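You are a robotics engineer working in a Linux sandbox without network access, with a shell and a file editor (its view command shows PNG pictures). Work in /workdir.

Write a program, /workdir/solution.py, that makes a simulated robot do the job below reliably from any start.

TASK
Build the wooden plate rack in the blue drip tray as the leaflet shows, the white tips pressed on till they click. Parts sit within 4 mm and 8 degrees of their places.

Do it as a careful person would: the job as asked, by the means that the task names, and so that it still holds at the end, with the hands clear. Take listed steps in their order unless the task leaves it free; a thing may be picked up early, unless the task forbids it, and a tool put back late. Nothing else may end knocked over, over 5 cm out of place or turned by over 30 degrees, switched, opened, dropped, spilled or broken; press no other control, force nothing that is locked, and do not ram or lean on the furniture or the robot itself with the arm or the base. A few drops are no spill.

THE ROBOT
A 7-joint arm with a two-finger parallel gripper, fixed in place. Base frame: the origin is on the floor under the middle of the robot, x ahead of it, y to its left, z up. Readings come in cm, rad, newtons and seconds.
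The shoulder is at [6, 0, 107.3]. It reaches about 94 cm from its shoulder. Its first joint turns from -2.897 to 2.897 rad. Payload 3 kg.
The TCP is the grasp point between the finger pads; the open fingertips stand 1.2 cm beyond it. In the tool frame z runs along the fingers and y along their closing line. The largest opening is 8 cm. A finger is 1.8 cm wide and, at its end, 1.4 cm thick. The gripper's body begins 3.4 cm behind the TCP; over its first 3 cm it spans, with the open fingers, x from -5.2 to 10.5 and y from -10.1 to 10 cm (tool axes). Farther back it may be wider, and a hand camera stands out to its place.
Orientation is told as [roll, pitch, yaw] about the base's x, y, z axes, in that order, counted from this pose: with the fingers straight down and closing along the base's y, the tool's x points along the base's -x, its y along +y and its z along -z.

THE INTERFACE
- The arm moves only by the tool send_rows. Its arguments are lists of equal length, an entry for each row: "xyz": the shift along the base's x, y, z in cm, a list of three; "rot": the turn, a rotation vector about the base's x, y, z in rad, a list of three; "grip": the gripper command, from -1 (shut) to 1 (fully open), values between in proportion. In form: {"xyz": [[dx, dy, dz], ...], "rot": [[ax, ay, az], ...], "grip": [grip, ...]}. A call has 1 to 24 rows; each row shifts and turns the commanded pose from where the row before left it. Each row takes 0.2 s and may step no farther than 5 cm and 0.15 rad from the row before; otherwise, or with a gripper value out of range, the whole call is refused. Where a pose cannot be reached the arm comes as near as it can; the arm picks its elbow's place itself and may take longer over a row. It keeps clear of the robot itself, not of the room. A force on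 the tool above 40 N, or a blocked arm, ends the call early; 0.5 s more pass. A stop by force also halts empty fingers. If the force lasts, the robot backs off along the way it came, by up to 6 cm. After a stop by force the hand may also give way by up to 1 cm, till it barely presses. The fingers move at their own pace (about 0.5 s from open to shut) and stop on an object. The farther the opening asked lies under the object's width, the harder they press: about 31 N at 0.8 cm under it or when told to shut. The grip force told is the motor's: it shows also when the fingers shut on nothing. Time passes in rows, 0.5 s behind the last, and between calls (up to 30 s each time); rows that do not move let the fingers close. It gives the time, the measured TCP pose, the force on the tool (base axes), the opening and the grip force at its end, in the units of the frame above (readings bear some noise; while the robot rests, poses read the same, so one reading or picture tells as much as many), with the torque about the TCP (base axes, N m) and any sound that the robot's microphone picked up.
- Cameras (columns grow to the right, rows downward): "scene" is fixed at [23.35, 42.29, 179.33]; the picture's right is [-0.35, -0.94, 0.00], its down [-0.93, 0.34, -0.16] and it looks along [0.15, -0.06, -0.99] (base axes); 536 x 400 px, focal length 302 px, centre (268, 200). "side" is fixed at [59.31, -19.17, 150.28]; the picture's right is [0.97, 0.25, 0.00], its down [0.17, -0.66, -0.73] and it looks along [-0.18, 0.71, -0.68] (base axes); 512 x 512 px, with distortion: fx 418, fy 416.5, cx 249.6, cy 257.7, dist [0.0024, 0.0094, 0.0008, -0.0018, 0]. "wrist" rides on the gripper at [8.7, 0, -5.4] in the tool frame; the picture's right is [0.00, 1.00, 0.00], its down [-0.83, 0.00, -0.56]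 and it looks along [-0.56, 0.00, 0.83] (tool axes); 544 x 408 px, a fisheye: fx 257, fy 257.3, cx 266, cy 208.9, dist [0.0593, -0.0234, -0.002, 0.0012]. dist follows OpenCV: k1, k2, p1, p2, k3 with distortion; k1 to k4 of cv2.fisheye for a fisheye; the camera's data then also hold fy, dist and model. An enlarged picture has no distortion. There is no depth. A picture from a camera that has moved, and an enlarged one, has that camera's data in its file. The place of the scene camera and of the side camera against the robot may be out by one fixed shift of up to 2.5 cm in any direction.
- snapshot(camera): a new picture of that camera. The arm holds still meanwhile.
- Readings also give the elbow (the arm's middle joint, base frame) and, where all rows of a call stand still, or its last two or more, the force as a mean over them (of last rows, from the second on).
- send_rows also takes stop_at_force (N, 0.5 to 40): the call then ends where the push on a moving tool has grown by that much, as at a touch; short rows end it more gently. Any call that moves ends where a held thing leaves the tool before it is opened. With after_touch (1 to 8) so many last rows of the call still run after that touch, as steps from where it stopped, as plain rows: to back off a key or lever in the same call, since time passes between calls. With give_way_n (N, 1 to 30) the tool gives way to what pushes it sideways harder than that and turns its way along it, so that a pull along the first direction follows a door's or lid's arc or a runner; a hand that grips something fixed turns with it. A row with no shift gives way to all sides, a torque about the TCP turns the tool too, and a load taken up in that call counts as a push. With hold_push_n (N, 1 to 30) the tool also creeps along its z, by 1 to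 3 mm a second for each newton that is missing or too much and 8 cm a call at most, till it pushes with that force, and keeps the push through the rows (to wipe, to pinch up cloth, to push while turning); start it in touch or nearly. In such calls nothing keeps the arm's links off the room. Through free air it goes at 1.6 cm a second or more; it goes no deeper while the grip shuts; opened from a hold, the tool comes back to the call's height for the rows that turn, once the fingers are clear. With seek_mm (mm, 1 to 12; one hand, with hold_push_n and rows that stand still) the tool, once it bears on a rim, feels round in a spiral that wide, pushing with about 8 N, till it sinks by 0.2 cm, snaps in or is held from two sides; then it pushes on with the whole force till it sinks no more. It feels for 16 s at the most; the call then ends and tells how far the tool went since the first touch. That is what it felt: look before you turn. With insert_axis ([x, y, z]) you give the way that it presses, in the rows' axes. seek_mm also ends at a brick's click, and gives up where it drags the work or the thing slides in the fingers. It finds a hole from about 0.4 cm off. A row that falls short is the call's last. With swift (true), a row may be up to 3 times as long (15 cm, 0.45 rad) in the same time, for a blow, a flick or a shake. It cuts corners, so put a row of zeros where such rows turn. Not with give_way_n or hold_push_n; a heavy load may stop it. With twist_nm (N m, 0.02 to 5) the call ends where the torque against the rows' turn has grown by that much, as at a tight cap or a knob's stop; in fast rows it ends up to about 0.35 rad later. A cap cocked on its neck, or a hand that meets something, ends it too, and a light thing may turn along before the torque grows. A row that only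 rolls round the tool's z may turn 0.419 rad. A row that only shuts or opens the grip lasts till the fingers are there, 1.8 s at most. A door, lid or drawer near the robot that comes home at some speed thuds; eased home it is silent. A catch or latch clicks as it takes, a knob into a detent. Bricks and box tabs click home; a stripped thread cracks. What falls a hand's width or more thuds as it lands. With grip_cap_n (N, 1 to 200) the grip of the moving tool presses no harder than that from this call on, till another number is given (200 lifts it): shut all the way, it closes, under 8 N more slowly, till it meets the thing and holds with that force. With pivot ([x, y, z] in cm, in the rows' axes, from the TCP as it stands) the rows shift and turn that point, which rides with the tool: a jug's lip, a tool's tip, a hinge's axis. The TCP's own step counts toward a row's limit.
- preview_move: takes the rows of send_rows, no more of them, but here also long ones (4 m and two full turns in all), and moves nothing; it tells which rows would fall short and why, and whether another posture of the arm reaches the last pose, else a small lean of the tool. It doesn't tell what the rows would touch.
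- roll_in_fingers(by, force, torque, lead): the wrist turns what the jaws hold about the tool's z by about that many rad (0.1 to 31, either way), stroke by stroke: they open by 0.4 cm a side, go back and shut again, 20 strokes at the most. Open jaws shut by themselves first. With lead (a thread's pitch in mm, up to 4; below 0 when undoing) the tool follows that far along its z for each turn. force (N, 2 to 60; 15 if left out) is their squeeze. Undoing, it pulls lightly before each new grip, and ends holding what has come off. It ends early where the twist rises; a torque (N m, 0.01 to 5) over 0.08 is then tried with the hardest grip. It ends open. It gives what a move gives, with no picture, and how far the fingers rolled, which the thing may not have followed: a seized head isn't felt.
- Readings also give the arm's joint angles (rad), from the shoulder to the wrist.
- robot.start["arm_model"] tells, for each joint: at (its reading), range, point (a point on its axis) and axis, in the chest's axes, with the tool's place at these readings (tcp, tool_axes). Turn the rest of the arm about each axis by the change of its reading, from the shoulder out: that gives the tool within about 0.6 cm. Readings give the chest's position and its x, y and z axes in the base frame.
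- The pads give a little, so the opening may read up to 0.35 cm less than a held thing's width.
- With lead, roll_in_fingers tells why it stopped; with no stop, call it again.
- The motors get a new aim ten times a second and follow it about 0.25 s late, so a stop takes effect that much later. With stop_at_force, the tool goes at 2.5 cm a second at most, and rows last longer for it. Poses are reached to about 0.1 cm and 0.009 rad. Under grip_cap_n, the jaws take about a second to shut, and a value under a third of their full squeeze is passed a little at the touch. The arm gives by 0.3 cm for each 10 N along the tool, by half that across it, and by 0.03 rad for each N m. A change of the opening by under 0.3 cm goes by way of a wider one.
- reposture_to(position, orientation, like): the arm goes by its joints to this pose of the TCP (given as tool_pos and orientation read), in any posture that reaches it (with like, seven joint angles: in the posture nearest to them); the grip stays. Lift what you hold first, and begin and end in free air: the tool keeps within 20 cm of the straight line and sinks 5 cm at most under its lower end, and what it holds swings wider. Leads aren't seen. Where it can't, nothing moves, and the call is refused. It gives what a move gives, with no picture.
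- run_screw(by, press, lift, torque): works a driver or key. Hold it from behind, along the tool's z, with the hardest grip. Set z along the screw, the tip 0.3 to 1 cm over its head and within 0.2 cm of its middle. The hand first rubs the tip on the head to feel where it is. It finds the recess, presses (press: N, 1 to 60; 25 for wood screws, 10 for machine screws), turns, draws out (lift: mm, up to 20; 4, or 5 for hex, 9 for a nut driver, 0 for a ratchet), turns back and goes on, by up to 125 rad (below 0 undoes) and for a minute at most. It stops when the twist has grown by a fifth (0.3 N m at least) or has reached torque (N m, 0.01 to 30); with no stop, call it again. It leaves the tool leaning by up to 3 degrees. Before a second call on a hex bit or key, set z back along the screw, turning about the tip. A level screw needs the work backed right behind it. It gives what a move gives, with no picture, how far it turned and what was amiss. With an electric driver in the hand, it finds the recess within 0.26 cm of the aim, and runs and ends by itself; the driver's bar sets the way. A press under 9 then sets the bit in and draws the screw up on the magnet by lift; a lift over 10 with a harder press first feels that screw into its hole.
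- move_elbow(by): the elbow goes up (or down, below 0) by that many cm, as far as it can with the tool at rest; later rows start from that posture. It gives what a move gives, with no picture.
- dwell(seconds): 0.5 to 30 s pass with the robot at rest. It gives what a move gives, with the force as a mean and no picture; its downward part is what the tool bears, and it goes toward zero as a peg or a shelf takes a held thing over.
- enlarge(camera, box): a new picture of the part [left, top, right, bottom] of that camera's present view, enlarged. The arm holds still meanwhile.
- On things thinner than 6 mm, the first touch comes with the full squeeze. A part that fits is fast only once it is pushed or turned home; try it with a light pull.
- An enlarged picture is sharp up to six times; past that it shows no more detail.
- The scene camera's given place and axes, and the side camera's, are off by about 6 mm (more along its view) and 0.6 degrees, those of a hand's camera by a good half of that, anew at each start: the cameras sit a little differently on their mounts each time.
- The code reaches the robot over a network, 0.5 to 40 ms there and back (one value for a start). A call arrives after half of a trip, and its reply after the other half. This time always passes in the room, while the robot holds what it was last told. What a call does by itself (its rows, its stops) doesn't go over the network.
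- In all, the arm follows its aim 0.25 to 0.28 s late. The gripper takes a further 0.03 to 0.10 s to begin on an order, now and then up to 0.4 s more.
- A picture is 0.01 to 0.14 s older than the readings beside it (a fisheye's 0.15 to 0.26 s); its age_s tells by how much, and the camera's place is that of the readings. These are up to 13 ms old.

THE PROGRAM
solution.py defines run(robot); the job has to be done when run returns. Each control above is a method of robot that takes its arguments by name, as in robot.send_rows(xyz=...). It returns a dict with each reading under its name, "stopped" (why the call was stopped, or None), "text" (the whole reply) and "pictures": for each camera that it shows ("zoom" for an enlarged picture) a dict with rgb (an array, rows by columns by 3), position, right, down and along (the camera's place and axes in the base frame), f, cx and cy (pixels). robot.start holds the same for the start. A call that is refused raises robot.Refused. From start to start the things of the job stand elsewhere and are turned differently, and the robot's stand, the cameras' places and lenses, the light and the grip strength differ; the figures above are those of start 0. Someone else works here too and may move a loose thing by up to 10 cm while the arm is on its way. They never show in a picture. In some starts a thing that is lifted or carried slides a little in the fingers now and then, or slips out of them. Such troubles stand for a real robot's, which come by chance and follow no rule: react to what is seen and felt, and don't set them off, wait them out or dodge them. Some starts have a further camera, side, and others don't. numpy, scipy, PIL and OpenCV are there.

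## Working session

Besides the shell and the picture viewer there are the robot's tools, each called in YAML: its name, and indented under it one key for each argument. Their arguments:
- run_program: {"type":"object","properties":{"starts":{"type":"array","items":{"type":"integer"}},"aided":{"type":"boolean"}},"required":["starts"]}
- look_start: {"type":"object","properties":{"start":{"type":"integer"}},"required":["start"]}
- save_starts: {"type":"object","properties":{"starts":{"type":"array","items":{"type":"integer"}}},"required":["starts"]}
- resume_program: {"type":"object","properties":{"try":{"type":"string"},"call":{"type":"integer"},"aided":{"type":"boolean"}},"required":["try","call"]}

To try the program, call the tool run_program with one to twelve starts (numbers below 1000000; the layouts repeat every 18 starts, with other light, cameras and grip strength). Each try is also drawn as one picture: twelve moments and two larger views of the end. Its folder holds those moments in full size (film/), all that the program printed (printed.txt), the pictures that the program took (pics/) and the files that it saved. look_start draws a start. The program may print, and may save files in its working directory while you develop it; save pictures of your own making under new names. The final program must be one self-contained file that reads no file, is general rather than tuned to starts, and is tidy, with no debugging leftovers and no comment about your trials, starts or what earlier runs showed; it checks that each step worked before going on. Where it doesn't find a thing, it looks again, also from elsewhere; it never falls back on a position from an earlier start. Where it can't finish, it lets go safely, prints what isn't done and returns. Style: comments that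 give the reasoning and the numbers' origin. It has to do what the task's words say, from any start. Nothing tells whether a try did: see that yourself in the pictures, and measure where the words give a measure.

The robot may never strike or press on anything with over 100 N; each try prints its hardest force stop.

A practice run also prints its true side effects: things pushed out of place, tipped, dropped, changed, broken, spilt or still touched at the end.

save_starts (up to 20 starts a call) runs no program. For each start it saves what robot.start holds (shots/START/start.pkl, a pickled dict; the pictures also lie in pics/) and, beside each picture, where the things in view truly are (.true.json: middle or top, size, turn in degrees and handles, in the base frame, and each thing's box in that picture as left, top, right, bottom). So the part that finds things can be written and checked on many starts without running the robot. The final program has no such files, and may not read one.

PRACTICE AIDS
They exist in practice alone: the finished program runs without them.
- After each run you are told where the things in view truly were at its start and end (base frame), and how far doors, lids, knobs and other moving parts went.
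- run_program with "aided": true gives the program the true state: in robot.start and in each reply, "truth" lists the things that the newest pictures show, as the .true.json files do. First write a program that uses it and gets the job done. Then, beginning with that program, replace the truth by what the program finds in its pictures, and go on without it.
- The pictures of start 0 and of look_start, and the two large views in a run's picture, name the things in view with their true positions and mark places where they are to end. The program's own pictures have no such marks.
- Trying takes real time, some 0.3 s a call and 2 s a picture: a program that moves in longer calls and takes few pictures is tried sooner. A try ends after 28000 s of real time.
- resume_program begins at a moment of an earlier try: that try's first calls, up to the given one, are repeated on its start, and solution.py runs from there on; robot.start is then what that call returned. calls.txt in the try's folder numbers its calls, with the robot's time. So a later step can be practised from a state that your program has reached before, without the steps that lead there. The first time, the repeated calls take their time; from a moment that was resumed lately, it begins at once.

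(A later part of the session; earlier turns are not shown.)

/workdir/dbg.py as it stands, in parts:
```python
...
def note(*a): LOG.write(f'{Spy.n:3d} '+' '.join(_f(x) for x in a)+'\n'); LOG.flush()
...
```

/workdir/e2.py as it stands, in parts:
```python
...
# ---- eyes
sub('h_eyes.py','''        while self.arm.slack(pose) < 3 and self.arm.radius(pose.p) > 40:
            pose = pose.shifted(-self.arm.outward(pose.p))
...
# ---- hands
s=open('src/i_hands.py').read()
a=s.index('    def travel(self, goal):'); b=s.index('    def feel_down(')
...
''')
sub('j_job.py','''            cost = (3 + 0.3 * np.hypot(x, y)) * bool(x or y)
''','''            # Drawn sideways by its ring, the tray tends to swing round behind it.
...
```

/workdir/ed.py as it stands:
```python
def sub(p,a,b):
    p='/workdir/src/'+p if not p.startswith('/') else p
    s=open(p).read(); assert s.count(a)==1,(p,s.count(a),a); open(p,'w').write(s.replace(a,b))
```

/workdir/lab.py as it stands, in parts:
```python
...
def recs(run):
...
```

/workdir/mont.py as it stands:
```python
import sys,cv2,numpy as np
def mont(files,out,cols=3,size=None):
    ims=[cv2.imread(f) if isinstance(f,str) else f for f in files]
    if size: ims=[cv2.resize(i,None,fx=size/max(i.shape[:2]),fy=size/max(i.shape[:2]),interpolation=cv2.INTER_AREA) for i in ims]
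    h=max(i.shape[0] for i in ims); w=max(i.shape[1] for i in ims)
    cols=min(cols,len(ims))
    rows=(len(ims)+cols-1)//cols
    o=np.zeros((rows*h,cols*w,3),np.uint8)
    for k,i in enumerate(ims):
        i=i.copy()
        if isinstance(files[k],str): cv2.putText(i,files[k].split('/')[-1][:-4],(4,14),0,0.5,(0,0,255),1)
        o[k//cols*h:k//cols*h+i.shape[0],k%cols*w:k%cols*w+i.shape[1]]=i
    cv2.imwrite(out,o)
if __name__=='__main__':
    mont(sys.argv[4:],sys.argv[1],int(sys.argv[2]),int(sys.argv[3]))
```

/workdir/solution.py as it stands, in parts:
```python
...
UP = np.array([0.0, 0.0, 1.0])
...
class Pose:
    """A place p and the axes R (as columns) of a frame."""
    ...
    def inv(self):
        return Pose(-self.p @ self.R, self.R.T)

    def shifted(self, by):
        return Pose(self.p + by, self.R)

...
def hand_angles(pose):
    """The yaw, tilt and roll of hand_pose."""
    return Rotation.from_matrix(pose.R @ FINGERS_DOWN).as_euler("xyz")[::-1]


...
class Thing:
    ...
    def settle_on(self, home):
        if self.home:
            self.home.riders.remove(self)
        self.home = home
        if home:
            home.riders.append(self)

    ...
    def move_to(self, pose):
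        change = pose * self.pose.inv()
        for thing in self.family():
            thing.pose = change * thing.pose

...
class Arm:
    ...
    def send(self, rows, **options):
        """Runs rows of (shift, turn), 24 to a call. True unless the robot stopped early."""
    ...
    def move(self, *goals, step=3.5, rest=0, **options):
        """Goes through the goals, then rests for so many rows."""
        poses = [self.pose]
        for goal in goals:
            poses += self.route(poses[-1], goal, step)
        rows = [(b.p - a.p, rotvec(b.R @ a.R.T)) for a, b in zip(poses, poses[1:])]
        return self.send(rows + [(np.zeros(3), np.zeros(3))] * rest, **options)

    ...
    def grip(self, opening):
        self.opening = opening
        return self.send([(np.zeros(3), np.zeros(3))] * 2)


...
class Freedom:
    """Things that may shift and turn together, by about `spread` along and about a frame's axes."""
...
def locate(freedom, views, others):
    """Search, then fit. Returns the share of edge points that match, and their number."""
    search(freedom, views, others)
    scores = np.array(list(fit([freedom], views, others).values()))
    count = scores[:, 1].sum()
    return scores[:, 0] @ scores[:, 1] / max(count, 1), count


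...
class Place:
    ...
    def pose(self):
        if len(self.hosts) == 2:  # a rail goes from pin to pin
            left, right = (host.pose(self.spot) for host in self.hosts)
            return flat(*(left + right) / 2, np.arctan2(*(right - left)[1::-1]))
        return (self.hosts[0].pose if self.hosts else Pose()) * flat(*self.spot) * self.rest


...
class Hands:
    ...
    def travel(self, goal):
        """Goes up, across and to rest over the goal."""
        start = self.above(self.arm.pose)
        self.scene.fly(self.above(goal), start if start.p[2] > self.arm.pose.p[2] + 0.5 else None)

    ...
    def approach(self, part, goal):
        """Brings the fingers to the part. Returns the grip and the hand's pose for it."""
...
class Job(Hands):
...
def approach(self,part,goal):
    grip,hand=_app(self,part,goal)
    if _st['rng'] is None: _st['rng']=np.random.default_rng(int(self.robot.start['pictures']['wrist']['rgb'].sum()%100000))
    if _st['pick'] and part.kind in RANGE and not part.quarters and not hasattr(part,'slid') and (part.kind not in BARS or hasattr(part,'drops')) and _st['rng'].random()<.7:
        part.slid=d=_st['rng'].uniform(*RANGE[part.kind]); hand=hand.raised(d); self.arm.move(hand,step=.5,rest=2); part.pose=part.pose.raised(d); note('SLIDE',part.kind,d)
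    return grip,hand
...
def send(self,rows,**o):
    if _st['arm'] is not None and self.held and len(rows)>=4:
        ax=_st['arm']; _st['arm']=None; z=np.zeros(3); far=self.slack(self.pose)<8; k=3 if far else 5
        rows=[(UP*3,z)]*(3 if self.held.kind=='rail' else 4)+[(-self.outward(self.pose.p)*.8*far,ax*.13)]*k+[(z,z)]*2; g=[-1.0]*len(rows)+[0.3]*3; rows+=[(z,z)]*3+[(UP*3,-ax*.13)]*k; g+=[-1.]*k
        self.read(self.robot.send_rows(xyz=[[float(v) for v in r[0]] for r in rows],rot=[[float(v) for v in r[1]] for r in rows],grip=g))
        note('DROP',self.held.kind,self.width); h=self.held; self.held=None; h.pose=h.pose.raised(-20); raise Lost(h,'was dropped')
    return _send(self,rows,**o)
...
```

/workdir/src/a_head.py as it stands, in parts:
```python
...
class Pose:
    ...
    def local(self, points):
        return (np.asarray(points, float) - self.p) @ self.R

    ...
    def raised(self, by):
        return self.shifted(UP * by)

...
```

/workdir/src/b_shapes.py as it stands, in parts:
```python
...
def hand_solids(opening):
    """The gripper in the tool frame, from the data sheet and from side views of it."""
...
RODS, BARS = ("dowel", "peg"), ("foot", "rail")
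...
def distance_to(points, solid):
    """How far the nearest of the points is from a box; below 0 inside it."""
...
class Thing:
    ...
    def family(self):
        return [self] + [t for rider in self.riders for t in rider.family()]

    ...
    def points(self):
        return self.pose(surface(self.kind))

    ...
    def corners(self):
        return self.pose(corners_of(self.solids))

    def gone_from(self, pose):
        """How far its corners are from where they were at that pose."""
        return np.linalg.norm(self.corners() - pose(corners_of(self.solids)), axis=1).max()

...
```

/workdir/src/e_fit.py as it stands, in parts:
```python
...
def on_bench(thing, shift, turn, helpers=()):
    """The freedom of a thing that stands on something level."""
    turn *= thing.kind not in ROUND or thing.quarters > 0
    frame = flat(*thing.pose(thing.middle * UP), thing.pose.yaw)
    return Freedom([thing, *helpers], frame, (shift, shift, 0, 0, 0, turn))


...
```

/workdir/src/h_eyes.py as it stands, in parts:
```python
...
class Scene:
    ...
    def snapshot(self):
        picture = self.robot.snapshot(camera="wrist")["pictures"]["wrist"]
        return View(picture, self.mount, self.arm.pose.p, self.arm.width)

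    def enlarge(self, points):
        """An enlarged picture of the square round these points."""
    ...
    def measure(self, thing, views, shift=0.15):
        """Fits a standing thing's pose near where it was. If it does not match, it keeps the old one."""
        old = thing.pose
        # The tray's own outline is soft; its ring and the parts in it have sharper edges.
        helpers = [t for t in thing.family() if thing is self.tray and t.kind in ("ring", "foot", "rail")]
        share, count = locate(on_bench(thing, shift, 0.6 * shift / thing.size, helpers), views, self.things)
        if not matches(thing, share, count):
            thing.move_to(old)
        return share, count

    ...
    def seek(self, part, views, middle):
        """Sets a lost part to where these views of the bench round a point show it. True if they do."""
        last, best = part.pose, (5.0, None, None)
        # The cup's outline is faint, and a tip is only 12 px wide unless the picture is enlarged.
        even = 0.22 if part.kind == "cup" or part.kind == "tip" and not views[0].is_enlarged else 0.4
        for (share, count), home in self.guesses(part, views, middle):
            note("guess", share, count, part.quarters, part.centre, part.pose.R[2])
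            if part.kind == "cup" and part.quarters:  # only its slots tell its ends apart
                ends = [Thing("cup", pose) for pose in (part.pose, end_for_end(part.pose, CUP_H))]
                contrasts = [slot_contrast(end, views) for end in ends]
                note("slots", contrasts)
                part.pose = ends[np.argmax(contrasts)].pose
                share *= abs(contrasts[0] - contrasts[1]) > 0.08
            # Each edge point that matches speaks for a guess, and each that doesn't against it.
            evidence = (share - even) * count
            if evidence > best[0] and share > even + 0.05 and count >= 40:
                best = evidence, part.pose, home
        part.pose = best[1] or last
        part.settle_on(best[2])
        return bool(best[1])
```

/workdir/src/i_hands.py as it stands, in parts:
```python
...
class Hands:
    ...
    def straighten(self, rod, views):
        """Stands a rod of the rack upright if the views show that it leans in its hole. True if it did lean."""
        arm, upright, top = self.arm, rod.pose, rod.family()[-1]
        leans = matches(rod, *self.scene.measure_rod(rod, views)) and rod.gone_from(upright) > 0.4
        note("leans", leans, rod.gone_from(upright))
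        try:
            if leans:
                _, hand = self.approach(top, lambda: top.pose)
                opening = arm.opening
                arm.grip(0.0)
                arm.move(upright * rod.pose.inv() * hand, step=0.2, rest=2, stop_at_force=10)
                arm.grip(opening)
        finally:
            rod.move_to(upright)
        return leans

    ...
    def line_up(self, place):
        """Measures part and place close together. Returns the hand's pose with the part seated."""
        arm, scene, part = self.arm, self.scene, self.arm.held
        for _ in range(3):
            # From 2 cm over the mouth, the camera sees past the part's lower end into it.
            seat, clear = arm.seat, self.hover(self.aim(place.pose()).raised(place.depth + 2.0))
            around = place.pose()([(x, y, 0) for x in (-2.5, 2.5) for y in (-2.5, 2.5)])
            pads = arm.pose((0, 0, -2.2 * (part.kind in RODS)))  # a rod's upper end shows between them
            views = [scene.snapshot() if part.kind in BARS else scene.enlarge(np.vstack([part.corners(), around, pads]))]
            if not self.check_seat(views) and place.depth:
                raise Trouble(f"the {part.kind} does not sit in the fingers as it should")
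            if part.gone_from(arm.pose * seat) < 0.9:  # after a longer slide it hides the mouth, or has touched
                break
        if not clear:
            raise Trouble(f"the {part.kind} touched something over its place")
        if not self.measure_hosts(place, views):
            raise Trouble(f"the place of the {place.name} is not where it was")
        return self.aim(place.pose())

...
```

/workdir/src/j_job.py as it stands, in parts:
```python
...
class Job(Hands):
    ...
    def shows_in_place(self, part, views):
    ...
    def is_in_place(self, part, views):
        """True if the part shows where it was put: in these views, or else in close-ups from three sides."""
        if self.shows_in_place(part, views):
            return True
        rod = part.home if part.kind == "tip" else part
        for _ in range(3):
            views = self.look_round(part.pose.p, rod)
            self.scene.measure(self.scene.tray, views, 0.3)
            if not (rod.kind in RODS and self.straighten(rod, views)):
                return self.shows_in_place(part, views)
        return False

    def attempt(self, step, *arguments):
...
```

```bash
cd /workdir; cat ed.py; cat > e_.py <<'EOF'
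from ed import sub
sub('h_eyes.py','''        helpers = [t for t in thing.family() if thing is self.tray and t.kind in ("ring", "foot", "rail")]
''','''        # A peg's tip hides its upper end, and so has to show where that is.
        kinds = {"tray": ("ring", "foot", "rail"), "peg": ("tip",)}.get(thing.kind, ())
        helpers = [t for t in thing.family() if t.kind in kinds]
''')
sub('i_hands.py','rod.gone_from(upright) > 0.4\n','rod.gone_from(upright) > 0.35\n')
sub('i_hands.py','''            views = [scene.snapshot() if part.kind in BARS else scene.enlarge(np.vstack([part.corners(), around, pads]))]
''','''            shown = np.vstack([part.corners(), around, pads])
            views = [scene.snapshot() if part.kind in BARS else scene.enlarge(shown)]
''')
sub('j_job.py','''                return self.shows_in_place(part, views)
        return False
''','''                return self.shows_in_place(part, views)
        return True  # it has shown in its hole each time, and that lets it lean by no more than 4 degrees
''')
EOF
python3 e_.py; cat src/d_view.py src/f_find.py
```

```text
def sub(p,a,b):
    p='/workdir/src/'+p if not p.startswith('/') else p
    s=open(p).read(); assert s.count(a)==1,(p,s.count(a),a); open(p,'w').write(s.replace(a,b))
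# ---------------------------------------------------------------------------------------------
# Pictures

def colours(rgb):
    """Brightness, redness and yellowness as log ratios: light and colour cast only shift them."""
    r, g, b = np.moveaxis(np.log(np.asarray(rgb, np.float32) + 8), -1, 0)
    return np.stack([(r + g + b) / 3, r - g, g - b], -1)


def camera_pose(picture):
    axes = np.stack([picture["right"], picture["down"], picture["along"]], 1)
    return Pose(picture["position"], Rotation.from_matrix(axes).as_matrix())


class Mount:
    """The hand camera in the tool frame: as the robot tells it, and as calibrated."""

    SPREAD = (0.4, 0.4, 0.5, 0.008, 0.008, 0.008)  # how far off it may sit, by the data sheet

    def __init__(self, tool, picture):
        self.told = self.true = tool.inv() * camera_pose(picture)
        self.doubt = 0.45  # how far off the hand may show in a picture

    def error(self):
        off = self.told.inv() * self.true
        return np.concatenate([off.p, rotvec(off.R)])


class View:
    """A picture with its camera. That of the hand camera follows the mount's calibration."""

    def __init__(self, picture, mount=None, tcp=None, opening=0.0):
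        self.picture, self.mount, self.opening = picture, mount, opening
        self.colours = cv2.GaussianBlur(colours(picture["rgb"]), (0, 0), 0.8)
        self.fixed, self.is_enlarged = camera_pose(picture), picture.get("model") != "fisheye"
        if mount:
            # The camera's axes are told ten times more finely than the tool's orientation.
            self.tool = Pose(tcp, self.fixed.R @ mount.told.R.T)

    @property
    def camera(self):
        return self.tool * self.mount.true if self.mount else self.fixed

    def project(self, points, camera=None):
        return to_pixels(self.picture, (camera or self.camera).local(points))

    def shows(self, points):
        """Which points lie in the picture and not behind the hand."""
        height, width = self.colours.shape[:2]
        local = self.camera.local(points)
        u, v = to_pixels(self.picture, local).T
        seen = (u > 3) & (u < width - 4) & (v > 3) & (v < height - 4)
        seen &= local[:, 2] > 0.5 * np.linalg.norm(local, axis=1)  # the fisheye ends at 60 degrees
        if self.mount:
            fingers, body = hand_solids(self.opening)
            points, eye = self.tool.local(points), self.mount.true.p
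            # Only sight lines that lean toward the fingers by over 40 degrees can meet the hand.
            low = np.flatnonzero(seen & (eye[0] - points[:, 0] > 0.84 * (points[:, 2] - eye[2])))
            for solid in fingers + body[:1]:
                seen[low] &= ~blocked(eye, points[low], solid, self.mount.doubt)
        return seen

    def sample(self, pixels):
        pixels = pixels.astype(np.float32)
        return cv2.remap(self.colours, pixels[..., 0], pixels[..., 1], cv2.INTER_CUBIC,
                         borderMode=cv2.BORDER_REPLICATE)


def to_pixels(picture, local):
    x, y, z = np.moveaxis(local, -1, 0)
    if picture.get("model") == "fisheye":
        r = np.hypot(x, y) + 1e-9
        a = np.arctan2(r, z)
        scale = a * (1 + sum(k * a ** (2 * i + 2) for i, k in enumerate(picture["dist"]))) / r
    else:
        scale = 1 / np.maximum(z, 1e-3)
    return np.stack([picture["cx"] - 0.5 + picture["f"] * x * scale,
                     picture["cy"] - 0.5 + picture.get("fy", picture["f"]) * y * scale], -1)


class Chart:
    """A level grid on which pictures are laid out as if seen from straight above."""

    def __init__(self, frame, half_x, half_y, cell):
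        self.frame, self.cell = frame, cell
        self.xs, self.ys = np.arange(-half_x, half_x, cell), np.arange(-half_y, half_y, cell)

    def points(self, height):
        x, y = np.meshgrid(self.xs, self.ys)
        return self.frame(np.stack([x, y, 0 * x + height], -1))

    def cells(self, points):
        return (self.frame.local(points)[..., :2] - (self.xs[0], self.ys[0])) / self.cell

    def shade(self, things, eye, height):
        """Where the things show when the view from eye is laid out at this height."""
        mask = np.zeros((len(self.ys), len(self.xs)), np.uint8)
        for corners in [c for thing in things for c in thing.corners().reshape(-1, 8, 3)]:
            stretch = (eye[2] - self.frame.p[2] - height) / np.maximum(eye[2] - corners[:, 2:], 1.0)
            outline = np.rint(self.cells(eye + (corners - eye) * stretch)).astype(np.int32)
            cv2.fillConvexPoly(mask, cv2.convexHull(outline), 1)
        return cv2.dilate(mask, np.ones((3, 3), np.uint8)) > 0

    def lay(self, views, height, known=()):
        """The colours at this height over the frame, and where a view shows them past known things."""
        points = self.points(height)
        total, weights = 0.0, 1e-12
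        for view in views:
            rays = view.camera.p - points
            # Near and steep views count far more: they are sharper, and less is hidden in them.
            weight = (rays[..., 2] / (rays ** 2).sum(-1)) ** 4 * 1e6
            weight = weight * view.shows(points.reshape(-1, 3)).reshape(weight.shape)
            weight = weight * ~self.shade(known, view.camera.p, height)
            total = total + view.sample(view.project(points)) * weight[..., None]
            weights = weights + weight
        return (total / weights[..., None]).astype(np.float32), weights > 1e-9

    def pose_at(self, column, row, yaw=0.0):
        return self.frame * flat(self.xs[0] + column * self.cell, self.ys[0] + row * self.cell, 0, yaw)


def rough_tray(view, frame, half):
    """The blue patch that is most like the tray, at the frame's height: (likeness, pose) or None."""
    chart = Chart(frame, half, half, 0.4)
    image, seen = chart.lay([view], 1.0)
    outlines, best = [], None
    for limit in (-0.45, -0.33, -0.22, -0.12):  # glare and colour cast make the blue paler
        patches = ((image[..., 1] + image[..., 2] < limit) & seen).astype(np.uint8)
        patches = cv2.morphologyEx(patches, cv2.MORPH_OPEN, np.ones((2, 2), np.uint8))
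        outlines += cv2.findContours(patches, cv2.RETR_EXTERNAL, cv2.CHAIN_APPROX_SIMPLE)[0]
    for outline in outlines:
        (column, row), sides, angle = cv2.minAreaRect(outline)
        long, short = max(sides) * chart.cell, min(sides) * chart.cell
        if short < 9:
            continue
        scale = np.sqrt(30.6 * 20.6 / (long * short))
        filled = cv2.contourArea(outline) / (sides[0] * sides[1])
        likeness = filled - abs(np.log(long / short / (30.6 / 20.6))) - abs(np.log(scale))
        if best is None or likeness > best[0]:
            best = likeness, chart.pose_at(column - 0.5, row - 0.5, np.radians(angle + 90 * (sides[0] < sides[1])))
    return best


# ---------------------------------------------------------------------------------------------
# Finding things

def ramp(values, low, high):
    return np.clip((values - low) / (high - low), 0, 1)


# How well a colour, taken against the bench's, suits a part. Beech is about 0.09 redder than
# the bench, and white is 0.25 less red and yellow together.
def wooden(c):
    return ramp(c[..., 1], 0.015, 0.065) * ramp(c[..., 2], 0.36, 0.28)  # but no yellow cloth


def whitish(c):
    tint = c[..., 1] + c[..., 2]
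    return ramp(tint, -0.04, -0.15) * ramp(tint, -0.6, -0.42) * ramp(c[..., 0], -0.35, -0.15)


def blue(c):
    return ramp(c[..., 1] + c[..., 2], -0.3, -0.5)


def bright(c):
    return np.clip(c[..., 0], -0.7, 0.15) / 0.7 * (np.abs(c[..., 1] + c[..., 2]) < 0.15)


def creamy(c):
    """The cup's wall, lit from above, is 0.09 less red and yellow together than the bench."""
    tint = c[..., 1] + c[..., 2]
    return ramp(tint, -0.03, -0.07) * ramp(tint, -0.22, -0.16) * ramp(c[..., 0], -0.45, -0.25)


def pale_wood(c):
    """A dowel is far redder and yellower than the bench, and a little brighter and yellower than a stand."""
    return np.clip(2 * np.maximum(c[..., 0], -0.35) + 8 * (c[..., 1] + c[..., 2]), 0, 1.8) * (c[..., 2] < 0.3)


def bare(c):
    return (np.abs(c[..., 1]) < 0.045) & (np.abs(c[..., 2]) < 0.1) & (c[..., 1] + c[..., 2] > -0.13)


def slab_pattern(half_x, half_y):
    """A rectangle that has the colour, between four strips that lack it."""
    def regions(x, y):
        x, y = np.abs(x) - half_x, np.abs(y) - half_y
        return [((x < -0.1) & (y < -0.1), 1.0),
                ((np.abs(x - 0.9) < 0.5) & (y < 0), -0.5), ((np.abs(y - 0.9) < 0.5) & (x < 0), -0.5)]
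    return regions


def round_pattern(*bands):
    return lambda x, y: [((np.hypot(x, y) >= low) & (np.hypot(x, y) < high), w) for low, high, w in bands]


def leaflet_pattern(x, y):
    """The white margin along the leaflet's lower edge, with none before it or beside it."""
    along = np.abs(x) < 21.3
    return [(along & (y > 0.2) & (y < 1.4), 1.0), (along & (y < -0.3) & (y > -1.5), -0.7),
            (~along & (np.abs(x) < 24) & (y > 0) & (y < 1.4), -0.3)]


# Kind: the height of what is looked for, its colour, its pattern, its reach, and the turns to try.
HALF_TURN = np.radians(np.arange(0, 180, 2.0))
PATTERNS = {
    "tray": (1.0, blue, slab_pattern(15.3, 10.3), 20.0, HALF_TURN),
    "stand": (STAND_H, wooden, slab_pattern(4.2, 6.8), 9.5, HALF_TURN[::2]),
    "rail": (RAIL_H, wooden, slab_pattern(14.3, 1.1), 16.0, HALF_TURN),
    "foot": (FOOT_H, wooden, slab_pattern(1.0, 9.85), 11.5, HALF_TURN),
    "dowel": (0.5, pale_wood, slab_pattern(0.49, DOWEL_H / 2), 6.0, HALF_TURN[::2]),  # these two as they lie
    "peg": (0.5, wooden, slab_pattern(0.49, PEG_H / 2), 7.6, HALF_TURN[::2]),
    "tip": (1.1, whitish, round_pattern((0, 0.7, 1.0), (1.4, 2.2, -1.3)), 2.4, [0.0]),
    "cup": (CUP_H, bright, round_pattern((0, 2.2, -1.0), (2.45, 2.85, 1.0)), 3.0, [0.0]),
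    "lying cup": (3.5, creamy, slab_pattern(2.8, CUP_H / 2), 7.4, HALF_TURN[::2]),
    "leaflet": (0.0, whitish, leaflet_pattern, 24.5, np.radians(np.arange(-30, 31, 1.5))),
}


def candidates(kind, chart, views, bench, known, count):
    """The poses on the chart that best match the kind's pattern, each with its likeness (up to 1)."""
    height, colour, regions, reach, turns = PATTERNS[kind]
    image, seen = chart.lay(views, height, [t for t in known if t.kind not in ("tray", "ring")])
    values = (colour(image - bench.colour) * seen).astype(np.float32)
    n = int(reach / chart.cell)
    x, y = np.meshgrid(*[np.arange(-n, n + 1) * chart.cell] * 2)
    scores = []
    for turn in turns:
        c, s = np.cos(turn), np.sin(turn)
        kernel = sum(mask * weight / mask.sum() for mask, weight in regions(c * x + s * y, c * y - s * x))
        scores.append(cv2.filter2D(values, -1, kernel.astype(np.float32), borderType=cv2.BORDER_CONSTANT))
    best, which = np.max(scores, 0), np.argmax(scores, 0)
    if bench.plain is not None and kind == "tip":  # cloths and the leaflet have white patches too
        best *= ramp(bench.read(bench.plain, chart.points(0)), 0.1, 0.7)
    found = []
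    for _ in range(count):
        row, column = np.unravel_index(best.argmax(), best.shape)
        found.append((min(best[row, column], 1.0), chart.pose_at(column, row, turns[which[row, column]])))
        cv2.circle(best, (int(column), int(row)), int(1.8 / chart.cell), -1.0, -1)
    return found


def find(kind, bench, views, others):
    """The best thing of this kind on the bench that is none of the others, and its merit."""
    best = None, 0.0
    for likeness, pose in candidates(kind, bench.chart, views, bench, others, 6):
        if likeness <= best[1]:
            break
        # Only its hole and its pins tell which way round a foot lies.
        for turn in (0.0, np.pi) if kind == "foot" else (0.0,):
            lean = Pose(R=rot((-LEAFLET_LEAN * (kind == "leaflet"), 0, 0)))
            thing = Thing(kind, pose * flat(0, 0, 0, turn) * lean)
            share, count = locate(on_bench(thing, 0.25, 0.012), views, others)
            if count >= 10 and likeness * share > best[1]:
                best = thing, likeness * share
    return best


class Bench:
    """The bench's colour, and a map of where its top is free of anything but the job's parts."""

    def __init__(self, tray, views):
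        self.top = tray.pose.p[2]
        self.chart = Chart(tray.pose * flat(0, -2, 0), 58, 33, 0.25)
        image, seen = Chart(self.chart.frame, 28, 16, 0.5).lay(views, 0.0, [tray])
        self.colour = np.median(image[seen], 0)
        self.room = self.plain = None

    def map(self, views, things):
        """Notes for each cell how far it is to the bench's edge, the leaflet or a cloth."""
        parts = [t for t in things if t.kind != "leaflet"]
        image, seen = self.chart.lay(views, 0.0, parts)
        hidden = np.any([self.chart.shade(parts, view.camera.p, 0.0) for view in views], 0)
        free = np.where(seen, bare(image - self.colour), hidden).astype(np.uint8)
        self.plain = cv2.blur(free.astype(np.float32), (21, 21))
        # Specks as small as a tip are no clutter, and neither is the hem round a known part.
        free = cv2.morphologyEx(free, cv2.MORPH_OPEN, cv2.getStructuringElement(cv2.MORPH_ELLIPSE, (7, 7)))
        free = cv2.morphologyEx(free, cv2.MORPH_CLOSE, cv2.getStructuringElement(cv2.MORPH_ELLIPSE, (15, 15)))
        labels = cv2.connectedComponents(free)[1]
        free = labels == labels[len(labels) // 2, labels.shape[1] // 2]
        self.room = self.gaps(~np.pad(free, 1))[1:-1, 1:-1]

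    def covered(self, things):
        """The cells under these things."""
        return self.chart.shade(things, self.chart.frame.p + 1e4 * UP, 0.0)

    def gaps(self, cells):
        """How far each cell is from the nearest of these."""
        return cv2.distanceTransform((~cells).astype(np.uint8), cv2.DIST_L2, 3) * self.chart.cell

    def read(self, grid, points):
        column, row = np.moveaxis(np.rint(self.chart.cells(points)).astype(int), -1, 0)
        return grid[np.clip(row, 0, len(grid) - 1), np.clip(column, 0, grid.shape[1] - 1)]


def brightness_along(thing, views, others, heights):
    """The median brightness on a rod's axis at these heights, wherever it shows."""
    found = []
    for view in views:
        points = thing.pose(np.outer(heights, UP))
        seen = view.shows(points)
        for other in others:
            if other is not thing and other.kind in ("dowel", "peg", "cup"):
                seen &= ~blocked(other.pose.local(view.camera.p), other.pose.local(points), other.solids[0], 0.1)
        found += list(view.sample(view.project(points)[None])[0, seen])
    return np.median(found, 0) if found else np.full(3, np.nan)


def slot_contrast(cup, views):
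    """How much darker than its wall the darkest line is, on the upper side of a lying cup near its bottom.

    The drain slots run from 1.3 to 5.9 over the bottom, so they don't reach the same band at the other end.
    """
    turn, z = np.meshgrid(np.arctan2(*cup.pose.R[2, 1::-1]) + np.linspace(-0.6, 0.6, 25), np.linspace(1.6, 2.6, 5))
    points = cup.pose(np.stack([2.8 * np.cos(turn), 2.8 * np.sin(turn), z], -1))
    bands = [view.sample(view.project(points))[..., 0].mean(0) for view in views if view.shows(points[2]).all()]
    return np.median([np.median(band) - band.min() for band in bands] or [0.0])
```

```bash
cd /workdir; cat > e_.py <<'EOF'
from ed import sub
sub('h_eyes.py','''        last, best = part.pose, (5.0, None, None)
''','''        last, best = part.pose, (5.0, None, None)
        part.settle_on(None)
''')
EOF
python3 e_.py
cat > rel.py <<'EOF'

# practice harness: how a tip is best let go of
_lay=lay_out
def lay_out(tray): return [p for p in _lay(tray) if p.kind in('foot','peg','tip')]
_grips=grips; MODE={'tilt':None}
def grips(kind,q):
    g=_grips(kind,q)
    return [x for x in g if abs(hand_angles(x.pose)[1]-MODE['tilt'])<.01] if kind=='tip' and MODE['tilt'] is not None else g
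_build=Job.build
def build(self):
    _build(self); arm,sc=self.arm,self.scene; z=np.zeros(3); rng=np.random.default_rng(1); MODE['tilt']=0.5
    pegs=[p.part for p in self.places if p.kind=='peg']; ups=[p.pose for p in pegs]; res={}
    def lean(rod,views):
        up=rod.pose; s=locate(Freedom(rod.family(),Pose(up(UP)),(0.03,0.03,0,0.04,0.04,0)),views,sc.things); return s,(rod.pose(UP*11.5)-up(UP*11.5))
    for k in range(42):
        rod,up=pegs[k%2],ups[k%2]; tip=rod.riders[0]; mode='ABC'[k%3]
        try:
            _,hand=self.approach(tip,lambda:tip.pose)
        except Trouble as t:
            note('TROUBLE',t); self.travel(arm.pose); continue
        op=arm.opening; arm.grip(0.0); a=rng.uniform(0,6.3)
        arm.move((up*rod.pose.inv()*hand).shifted(np.array([.13*np.cos(a),.13*np.sin(a),-.05])),step=.2,rest=2,stop_at_force=10); rod.move_to(up); f=arm.reply['contact_force']
        if mode=='B':
            arm.send([(z,z)]*4,grip_cap_n=2); g=arm.reply['grasp_force']; arm.opening=op; arm.send([(z,z)]*2); arm.send([(z,z)],grip_cap_n=200)
        elif mode=='C':
            w=arm.width; arm.grip(w-.1); g=arm.reply['grasp_force']; arm.grip(w+.25); arm.grip(op)
        else: g=arm.reply['grasp_force']; arm.grip(op)
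        s1,d1=lean(rod,[sc.enlarge(np.vstack([rod.corners(),tip.corners()+1,tip.corners()-1]))]); rod.move_to(up); R=arm.pose.R
        self.travel(arm.pose)
        s2,d2=lean(rod,[sc.enlarge(np.vstack([rod.corners(),tip.corners()+1,tip.corners()-1]))])
        note('REL',mode,f,g,s1[0],d1@R,s2[0],d2@R); res.setdefault(mode,[]).append(f'{np.linalg.norm(d1):.1f}/{np.linalg.norm(d2):.1f}')
    for m in res: print(m,*res[m])
    MODE['tilt']=None
    for rod,up in zip(pegs,ups): rod.move_to(up)
Job.build=build
EOF
cat src/*.py dbg.py rel.py > solution.py
```

```text
(no output)
```

run_program:
  starts: [198,205]

```text
start 198: the program ran to its end; ended at 1092 s after 818 calls; force stops 0; side effects: none; picture: runs/034_start198/film.png
truly, at the start (base frame, cm): blue drip tray middle [51.6, 58.1, 74.8], turned -45.0 degrees; rack foot middle [28.5, 62.3, 76.0], turned -52.0 degrees; rack rail middle [40.3, 42.9, 75.0], turned -45.0 degrees; pale dowel middle [11.4, 67.1, 78.8], turned -61.0 degrees; pale dowel middle [13.9, 62.7, 78.8], turned -61.0 degrees; pale dowel middle [15.8, 69.5, 78.8], turned -61.0 degrees; pale dowel middle [18.2, 65.1, 78.8], turned -61.0 degrees; pale dowel middle [20.2, 71.9, 78.8], turned -61.0 degrees; dark peg middle [22.6, 67.6, 80.5], turned -61.0 degrees; rack foot middle [66.6, 45.9, 76.0], turned -38.0 degrees; rack rail middle [41.0, 48.5, 75.0], turned -43.0 degrees; pale dowel middle [61.8, 24.2, 78.8], turned -14.0 degrees; pale dowel middle [66.6, 23.0, 78.8], turned -14.0 degrees; pale dowel middle [63.0, 29.0, 78.8], turned -14.0 degrees; pale dowel middle [67.8, 27.9, 78.8], turned -14.0 degrees; pale dowel middle [64.2, 33.9, 78.8], turned -14.0 degrees
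truly, at the end (base frame, cm): blue drip tray middle [51.6, 58.2, 74.8], turned -45.0 degrees; rack foot middle [60.4, 49.3, 76.4], turned -45.0 degrees; rack rail middle [40.3, 42.9, 75.0], turned -45.0 degrees; pale dowel middle [11.4, 67.1, 78.8], turned -61.0 degrees; pale dowel middle [13.9, 62.7, 78.8], turned -61.0 degrees; pale dowel middle [15.8, 69.5, 78.8], turned -61.0 degrees; pale dowel middle [18.2, 65.1, 78.8], turned -61.0 degrees; pale dowel middle [20.2, 71.9, 78.8], turned -61.0 degrees; dark peg middle [38.2, 62.3, 80.8], turned -76.0 degrees; rack foot middle [42.8, 66.9, 76.4], turned -45.0 degrees; rack rail middle [41.0, 48.5, 75.0], turned -43.0 degrees; pale dowel middle [61.8, 24.2, 78.8], turned -13.0 degrees; pale dowel middle [66.6, 23.1, 78.8], turned -13.0 degrees; pale dowel middle [62.9, 29.1, 78.8], turned -13.0 degrees; pale dowel middle [67.8, 27.9, 78.8], turned -13.0 degrees; pale dowel middle [64.1, 33.9, 78.8], turned -13.0 degrees
A 0.0/0.1 0.1/0.1 0.2/0.2 0.1/0.1 0.1/0.1 0.1/0.1 0.2/0.2 0.6/0.6 0.2/0.1 0.2/0.2 0.2/0.2 0.2/0.2 0.2/0.2
B 0.0/0.0 0.1/0.1 0.0/0.0 0.1/0.1 0.1/0.1 0.1/0.1 0.0/0.0 0.3/0.2 0.2/0.2 0.3/0.3 0.2/0.2 0.1/0.1 0.2/0.1 0.1/0.1
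C 0.1/0.1 0.1/0.1 0.2/0.2 0.2/0.1 0.1/0.1 0.1/0.1 0.2/0.2 0.2/0.2 0.1/0.1 0.1/0.1 0.2/0.3 0.2/0.2 0.1/0.1 0.2/0.2
missing []
done 6 real 1499 cpu 107

start 205: the program ran to its end; ended at 1627 s after 1065 calls; force stops 0; side effects: none; picture: runs/034_start205/film.png
truly, at the start (base frame, cm): blue drip tray middle [70.8, 10.8, 74.8], turned -95.0 degrees; rack foot middle [73.1, 31.3, 76.0], turned -90.0 degrees; rack rail middle [50.2, 16.0, 75.0], turned -92.0 degrees; pale dowel middle [58.1, 45.3, 78.8], turned -110.0 degrees; pale dowel middle [56.5, 40.6, 78.8], turned -110.0 degrees; pale dowel middle [62.9, 43.6, 78.8], turned -110.0 degrees; pale dowel middle [61.2, 38.9, 78.8], turned -110.0 degrees; pale dowel middle [67.6, 41.9, 78.8], turned -110.0 degrees; dark peg middle [65.9, 37.2, 80.5], turned -110.0 degrees; rack foot middle [57.1, -26.1, 76.0], turned -93.0 degrees; rack rail middle [55.3, 13.8, 75.0], turned -93.0 degrees; pale dowel middle [50.1, -14.7, 78.8], turned -96.0 degrees; pale dowel middle [49.6, -19.7, 78.8], turned -96.0 degrees; pale dowel middle [55.0, -15.3, 78.8], turned -96.0 degrees; pale dowel middle [54.5, -20.2, 78.8], turned -96.0 degrees; pale dowel middle [60.0, -15.8, 78.8], turned -96.0 degrees
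truly, at the end (base frame, cm): blue drip tray middle [70.8, 10.8, 74.8], turned -95.0 degrees; rack foot middle [71.9, 23.3, 76.4], turned -95.0 degrees; rack rail middle [50.2, 16.0, 75.0], turned -92.0 degrees; pale dowel middle [58.1, 45.3, 78.8], turned -110.0 degrees; pale dowel middle [56.5, 40.6, 78.8], turned -110.0 degrees; pale dowel middle [62.9, 43.6, 78.8], turned -110.0 degrees; pale dowel middle [61.2, 38.9, 78.8], turned -110.0 degrees; pale dowel middle [67.6, 41.9, 78.8], turned -110.0 degrees; dark peg middle [65.4, 23.8, 80.8], turned -110.0 degrees; rack foot middle [69.7, -1.6, 76.4], turned -95.0 degrees; rack rail middle [55.3, 13.8, 75.0], turned -93.0 degrees; pale dowel middle [50.1, -14.7, 78.8], turned -96.0 degrees; pale dowel middle [49.5, -19.7, 78.8], turned -96.0 degrees; pale dowel middle [55.0, -15.3, 78.8], turned -96.0 degrees; pale dowel middle [54.5, -20.2, 78.8], turned -96.0 degrees; pale dowel middle [60.0, -15.8, 78.8], turned -96.0 degrees
B 0.1/0.1 0.0/0.0 0.2/0.1 0.1/0.2 0.2/0.2 0.2/0.2 0.3/0.3
A 0.1/0.1 0.1/0.1 0.2/0.2 0.3/0.2 0.2/0.2 0.3/0.3 0.4/0.4
C 0.0/0.0 0.1/0.1 0.2/0.2 0.2/0.2 0.3/0.3 0.3/0.3 0.4/0.4
missing ['right tip']
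done 6 real 2386 cpu 308
```

```bash
cd /workdir; grep REL runs/034_start198/notes.txt | cut -c1-150 | sed -n 1,30p; grep -c TROUBLE runs/034_start205/notes.txt; grep TROUBLE runs/034_start205/notes.txt | cut -c5- | sort | uniq -c; tail -22 runs/034_start205/notes.txt | cut -c1-160; awk '/===== right tip/{f=1} f' runs/034_start205/notes.txt | head -40 | cut -c1-160
```

```text
165 REL A (-0.20 -0.40 2.30) 39.90 0.58 [0.005 -0.041 0.003] 0.71 [-0.035 -0.035 -0.019]
180 REL B (0.30 -0.60 -0.20) 5.10 0.82 [-0.039 -0.013 -0.021] 0.80 [-0.035 0.005 -0.019]
195 REL C (-0.30 -0.70 2.60) 6.60 0.63 [-0.007 0.080 -0.003] 0.54 [-0.018 0.096 -0.009]
210 REL A (-0.40 0.10 2.50) 39.90 0.79 [0.063 -0.11 0.036] 0.84 [0.044 -0.079 0.025]
226 REL B (-0.40 -1.50 4.00) 4.10 0.72 [-0.079 -0.064 -0.041] 0.60 [-0.11 -0.079 -0.058]
242 REL C (0.70 -1.10 3.30) 10.20 0.76 [0.059 -0.082 0.032] 0.80 [0.038 -0.056 0.021]
256 REL A (-0.30 0.20 0.10) 40.20 0.78 [0.030 0.17 0.017] 0.68 [-0.005 0.20 -0.001]
272 REL B (1.90 -1.30 2.30) 4.40 0.83 [0.036 -0.014 0.020] 0.81 [-0.005 -0.038 -0.002]
289 REL C (0.30 1.00 3.80) 6.70 0.67 [0.036 0.23 0.023] 0.60 [0.030 0.22 0.019]
304 REL A (-0.70 0.10 2.30) 39.50 0.83 [0.029 -0.12 0.017] 0.88 [0.016 -0.078 0.009]
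320 REL B (-0.80 0.10 1.00) 5.20 0.83 [0.008 0.13 0.005] 0.83 [0.021 0.14 0.012]
336 REL C (0.80 0.80 0.90) 10.70 0.78 [0.12 -0.10 0.065] 0.81 [0.087 -0.099 0.049]
349 REL A (-0.60 0.10 -0.10) 40.20 0.84 [0.009 0.060 0.005] 0.86 [0.011 0.079 0.006]
366 REL B (0.30 -0.60 2.60) 4.00 0.84 [-0.050 -0.11 -0.026] 0.83 [-0.046 -0.097 -0.025]
382 REL C (-1.10 -0.80 3.50) 6.70 0.83 [0.015 0.13 0.009] 0.82 [0.008 0.14 0.005]
396 REL A (0.80 -0.70 2.40) 39.90 0.79 [0.12 -0.003 0.067] 0.82 [0.078 0.001 0.044]
411 REL B (-0.60 0.50 -0.10) 4.90 0.80 [0.012 0.099 0.007] 0.82 [0.023 0.10 0.013]
426 REL C (0.10 -0.10 2.90) 7.00 0.84 [0.019 -0.12 0.011] 0.83 [0.007 -0.065 0.004]
440 REL A (-1.00 0.00 -0.40) 40.40 0.77 [0.002 0.15 0.001] 0.75 [-0.001 0.17 -0.001]
456 REL B (0.40 -0.90 3.20) 5.60 0.75 [-0.002 -0.021 -0.000] 0.81 [0.009 0.016 0.005]
472 REL C (0.10 0.40 3.30) 6.60 0.74 [0.001 0.18 0.001] 0.73 [0.000 0.17 0.000]
487 REL A (-0.80 -1.10 2.00) 40.10 0.69 [0.18 -0.56 0.12] 0.58 [0.31 -0.50 0.19]
503 REL B (0.10 1.20 0.70) 5.10 0.69 [0.027 -0.25 0.021] 0.73 [0.010 -0.23 0.011]
519 REL C (-1.40 -0.80 4.90) 6.70 0.63 [0.14 0.13 0.083] 0.63 [0.14 0.16 0.082]
562 REL B (0.30 0.00 0.80) 4.20 0.73 [0.15 0.021 0.084] 0.66 [0.15 0.036 0.084]
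584 REL C (0.80 0.70 3.20) 6.30 0.54 [0.036 0.053 0.020] 0.54 [0.099 0.069 0.055]
598 REL A (0.50 -0.10 2.70) 40.20 0.78 [0.11 0.14 0.063] 0.74 [0.12 0.026 0.064]
614 REL B (0.00 0.00 0.00) 5.20 0.58 [0.19 -0.12 0.11] 0.65 [0.19 -0.12 0.11]
631 REL C (-0.60 -0.20 1.90) 6.90 0.83 [0.095 0.061 0.053] 0.77 [0.054 0.057 0.030]
644 REL A (0.50 0.30 -1.00) 40.00 0.54 [-0.030 0.23 -0.012] 0.55 [-0.063 0.22 -0.031]
21
      1  TROUBLE the tip does not stay in sight
     20 TROUBLE the tip does not stay in sight
1018 REL C (0.40 0.40 -0.40) 6.60 0.79 [-0.36 -0.015 -0.19] 0.80 [-0.36 0.001 -0.19]
1025 after foot 0.55 500.00 [-0.061 0.018 0.000] -0.00
1025 after foot 0.58 613.00 [0.035 0.020 0.000] -0.00
1025 after peg 0.17 344.00 [-0.000 -0.000 -0.000] 0.00
1032 lean 0.27 (0.45 372.00) [-0.048 -0.078]
1032 leans True 1.02
1034 sight tip 0.56 68.00
1034 pick tip [0.000 0.000 1.40] [0.44 -0.077 0.050] 3.40 19.05 0.07
1037 sight tip 0.54 65.00
1037 near [-0.046 -0.003 0.004] -0.00
1050 lean 0.51 (0.59 375.00) [0.026 -0.017]
1050 leans False 0.19
1050 after peg 0.51 373.00 [-0.028 -0.19 -0.000] -0.00
1050 after peg 0.36 267.00 [0.22 -0.054 0.000] 0.00
1050 after tip 0.20 176.00 [-0.000 -0.000 0.000] -0.00
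1057 lean 0.53 (0.59 376.00) [0.026 -0.016]
1057 leans False 0.20
1057 after tip 0.69 204.00 [0.11 -0.36 -0.000] 0.00
1057 after tip 0.51 136.00 [0.57 0.051 0.000] -0.00
1065 lean 0.50 (0.57 376.00) [0.038 0.018]
1065 leans False 0.16
1065 after tip 0.67 204.00 [0.45 0.054 0.000] 0.00
130 ===== right tip 271.00
133 sight tip 0.54 67.00
133 pick tip [0.000 0.000 1.68] [-2.70 0.50 0.000] 3.40 2.12 3.16
137 sight tip 0.56 67.00
137 near [0.033 -0.068 0.000] 0.00
140 grip 1.49 42.50 (0.10 -0.70 -0.50) [-0.054 -0.15 -0.085]
143 host ((peg (0.54 139.00) [-0.055 0.069 -0.000] [-0.000 0.000 -0.000]))
146 seat tip ((0.80 [0.009 -0.007 -0.012] -0.00) (0.80 [0.009 -0.007 -0.012] -0.00)) 39.00 5
146 host ((peg (0.89 120.00) [-0.068 -0.060 0.000] [0.000 0.000 0.000]))
148 mouth [0.006 -0.011 0.009] [-0.002 0.000 0.000] (0.10 -1.00 -0.10)
149    extra {'heard': 'snap'}
149 down 10 [0.11 0.058 -0.085] (0.20 -0.20 1.50) [-0.002 -0.002 -0.000]
152 after tip 0.65 67.00 [0.11 0.020 -0.000] 0.00
154 sight tip 0.32 67.00
157 followed tray [70.82 10.86 74.00]
159 sight tip 0.28 67.00
162 followed tray [70.82 10.85 74.00]
164 sight tip 0.25 67.00
167 followed tray [70.81 10.89 74.00]
169 sight tip 0.27 67.00
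172 followed tray [70.82 10.86 74.00]
174 sight tip 0.26 67.00
177 followed tray [70.82 10.86 74.00]
177 TROUBLE the tip does not stay in sight
180 sight tip 0.61 67.00
180 pick tip [0.000 0.000 1.68] [0.19 0.50 0.000] 3.40 12.65 0.20
183 sight tip 0.70 67.00
183 near [-0.006 -0.016 0.000] 0.00
194 REL B (1.60 -1.00 0.10) 5.00 0.80 [0.077 0.003 0.042] 0.84 [0.050 0.020 0.027]
196 sight tip 0.28 67.00
199 followed tray [70.81 10.87 74.00]
201 sight tip 0.27 67.00
204 followed tray [70.81 10.86 74.00]
206 sight tip 0.27 67.00
209 followed tray [70.82 10.84 74.00]
211 sight tip 0.27 67.00
214 followed tray [70.81 10.84 74.00]
216 sight tip 0.30 67.00
219 followed tray [70.80 10.83 74.00]
219 TROUBLE the tip does not stay in sight
```

```bash
cd /workdir; awk '/===== left tip/{f=1} f' runs/034_start205/notes.txt | head -15 | cut -c1-160; ls runs/034_start205 | grep -v jpg; python3 mont.py m.png 3 520 runs/034_start205/o0{130,154}.jpg runs/034_start205/o10{28,30,32,61}.jpg
```

```text
109 ===== left tip 236.00
111 sight tip 0.46 68.00
111 pick tip [0.000 0.000 1.40] [2.01 0.000 0.000] 3.40 8.89 2.38
115 sight tip 0.55 65.00
115 near [0.074 -0.049 0.000] 0.00
119 grip 1.49 42.50 (-0.10 -1.50 -0.20) [0.005 0.048 0.017]
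121 host ((peg (0.66 137.00) [0.062 0.089 0.000] [-0.000 0.000 0.000]))
124 seat tip ((0.62 [-0.013 -0.004 0.019] -0.00) (0.62 [-0.013 -0.004 0.019] -0.00)) 35.00 5
124 host ((peg (0.84 94.00) [0.015 0.020 0.000] [0.000 0.000 0.000]))
126 mouth [0.050 0.008 -0.051] [-0.000 -0.002 -0.000] (-0.40 0.70 0.30)
127    extra {'heard': 'snap'}
127 down 10 [0.031 0.085 -0.14] (-0.10 0.70 2.10) [-0.001 0.005 -0.000]
130 after tip 0.68 68.00 [-0.077 0.016 0.000] 0.00
130 ===== right tip 271.00
133 sight tip 0.54 67.00
calls.txt
film
film.png
notes.txt
pics
printed.txt
recs.pkl
solution.py
truth.pkl
```

View /workdir/m.png

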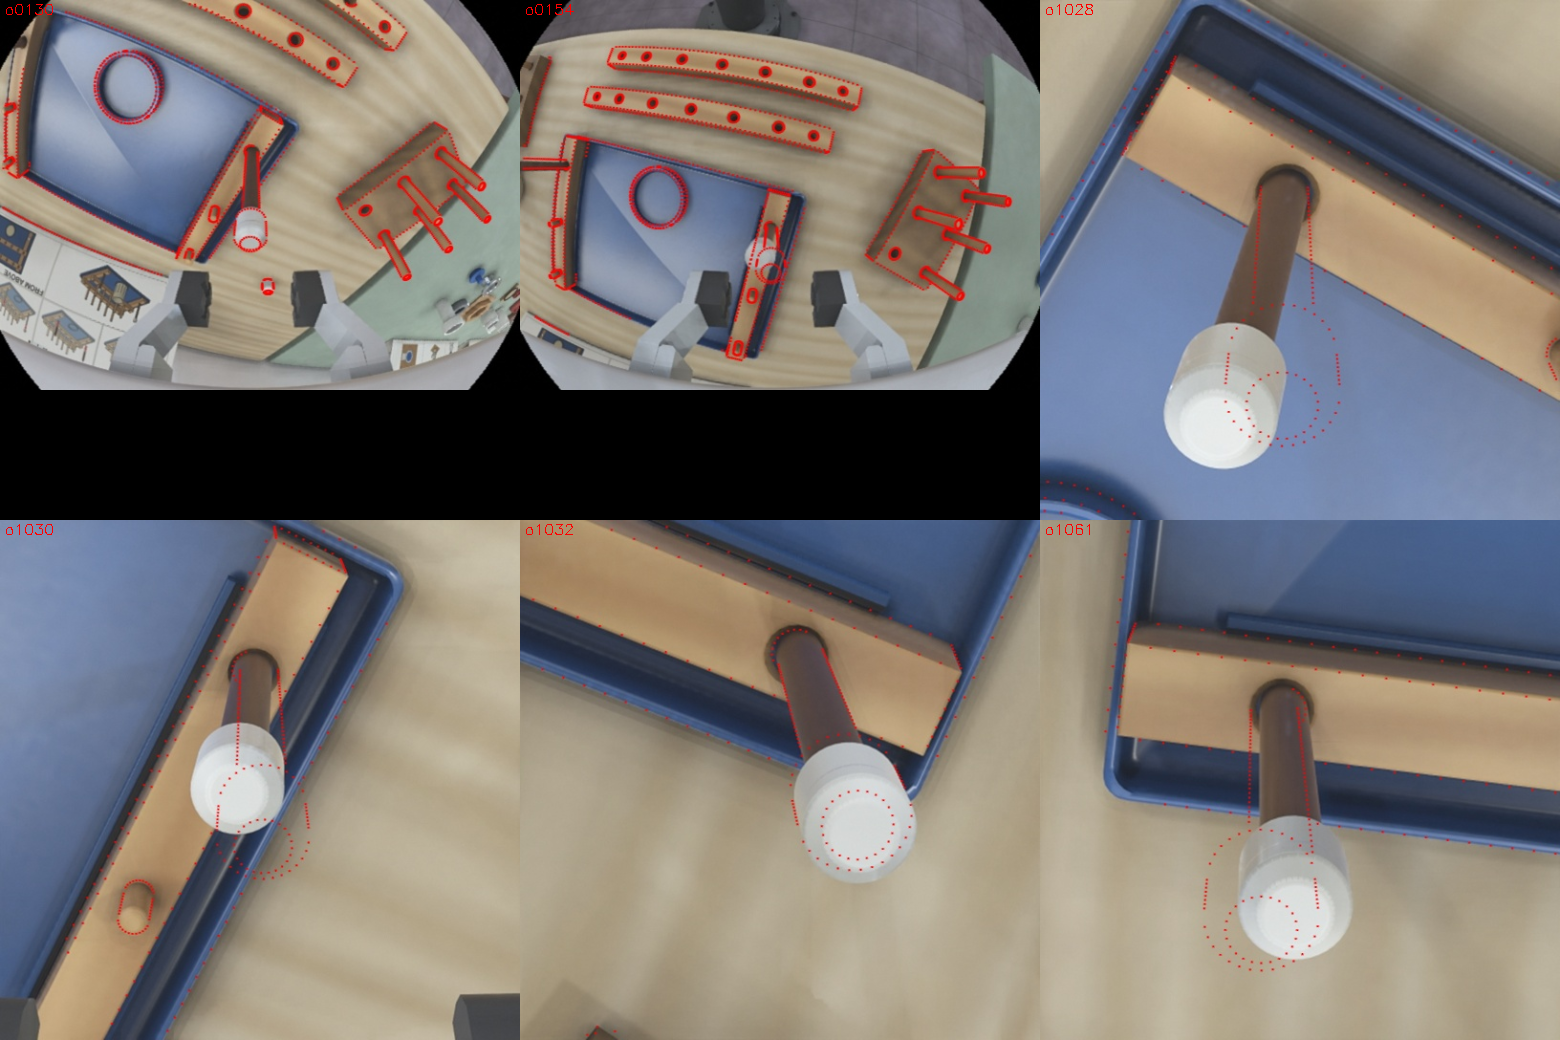

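```bash
cd /workdir; cat > t39.py <<'EOF'
from lab import *
R=recs('034_start205')
v,K,h=R[137]
tips=[t for t in K if t.kind=='tip']; loose=[t for t in tips if t.home is None][0]; on=[t for t in tips if t.home][0]
hand=Pose((*v.tool.p[:2],loose.pose.p[2]+1.68),v.tool.R)
for z in (0,2,4,6,8,10,14):
  H=hand.raised(z)
  print(z,[round(distance_to(H.local(np.vstack([on.points(),on.home.points()])),s),2) for s in hand_solids(3.4)[1]], H.local(on.pose((0,0,1.87))))
print(sorted(k for k in R if 128<k<156))
for n in (133,137,143,146,152):
    v,K,h=R[n]; t=[t for t in K if t.kind=='tip'and np.linalg.norm(t.pose.p-on.pose.p)<1][0]; p=t.pose
    s=locate(on_bench(t,.5,0),[v],K); print(n,s,t.pose.p-p.p, v.tool.p)
EOF
OMP_NUM_THREADS=1 python3 t39.py; python3 mont.py m.png 2 600 runs/034_start205/o0{133,137,143,152}.jpg
```

```text
0 [np.float64(15.91), np.float64(12.53), np.float64(11.99), np.float64(23.25), np.float64(18.46), np.float64(7.3)] [-12.784   2.433 -20.731]
2 [np.float64(15.91), np.float64(12.31), np.float64(11.99), np.float64(23.31), np.float64(18.48), np.float64(8.26)] [-13.748   2.435 -18.979]
4 [np.float64(15.76), np.float64(12.31), np.float64(11.78), np.float64(23.54), np.float64(18.66), np.float64(9.23)] [-14.713   2.438 -17.227]
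6 [np.float64(15.59), np.float64(12.56), np.float64(11.67), np.float64(23.93), np.float64(19.06), np.float64(10.19)] [-15.678   2.44  -15.475]
8 [np.float64(15.6), np.float64(13.11), np.float64(11.74), np.float64(24.48), np.float64(19.65), np.float64(11.16)] [-16.643   2.443 -13.723]
10 [np.float64(15.81), np.float64(13.92), np.float64(12.13), np.float64(25.18), np.float64(20.42), np.float64(12.12)] [-17.607   2.445 -11.971]
14 [np.float64(16.94), np.float64(15.85), np.float64(13.75), np.float64(26.97), np.float64(22.31), np.float64(14.43)] [-19.537   2.451  -8.467]
[130, 133, 137, 143, 146, 152, 154]
133 (np.float64(0.0), np.float64(0.0)) [0. 0. 0.] [83.48 35.18 91.18]
137 (np.float64(0.0), np.float64(0.0)) [0. 0. 0.] [83.61 35.12 77.93]
143 (np.float64(0.9231017623111862), np.float64(13.0)) [-0.374 -0.434  0.   ] [63.51 -1.08 91.4 ]
146 (np.float64(0.0), np.float64(0.0)) [0. 0. 0.] [63.28 -0.97 90.46]
152 (np.float64(0.9198744738989694), np.float64(14.0)) [-0.604 -0.666  0.   ] [63.29 -0.93 91.32]
```

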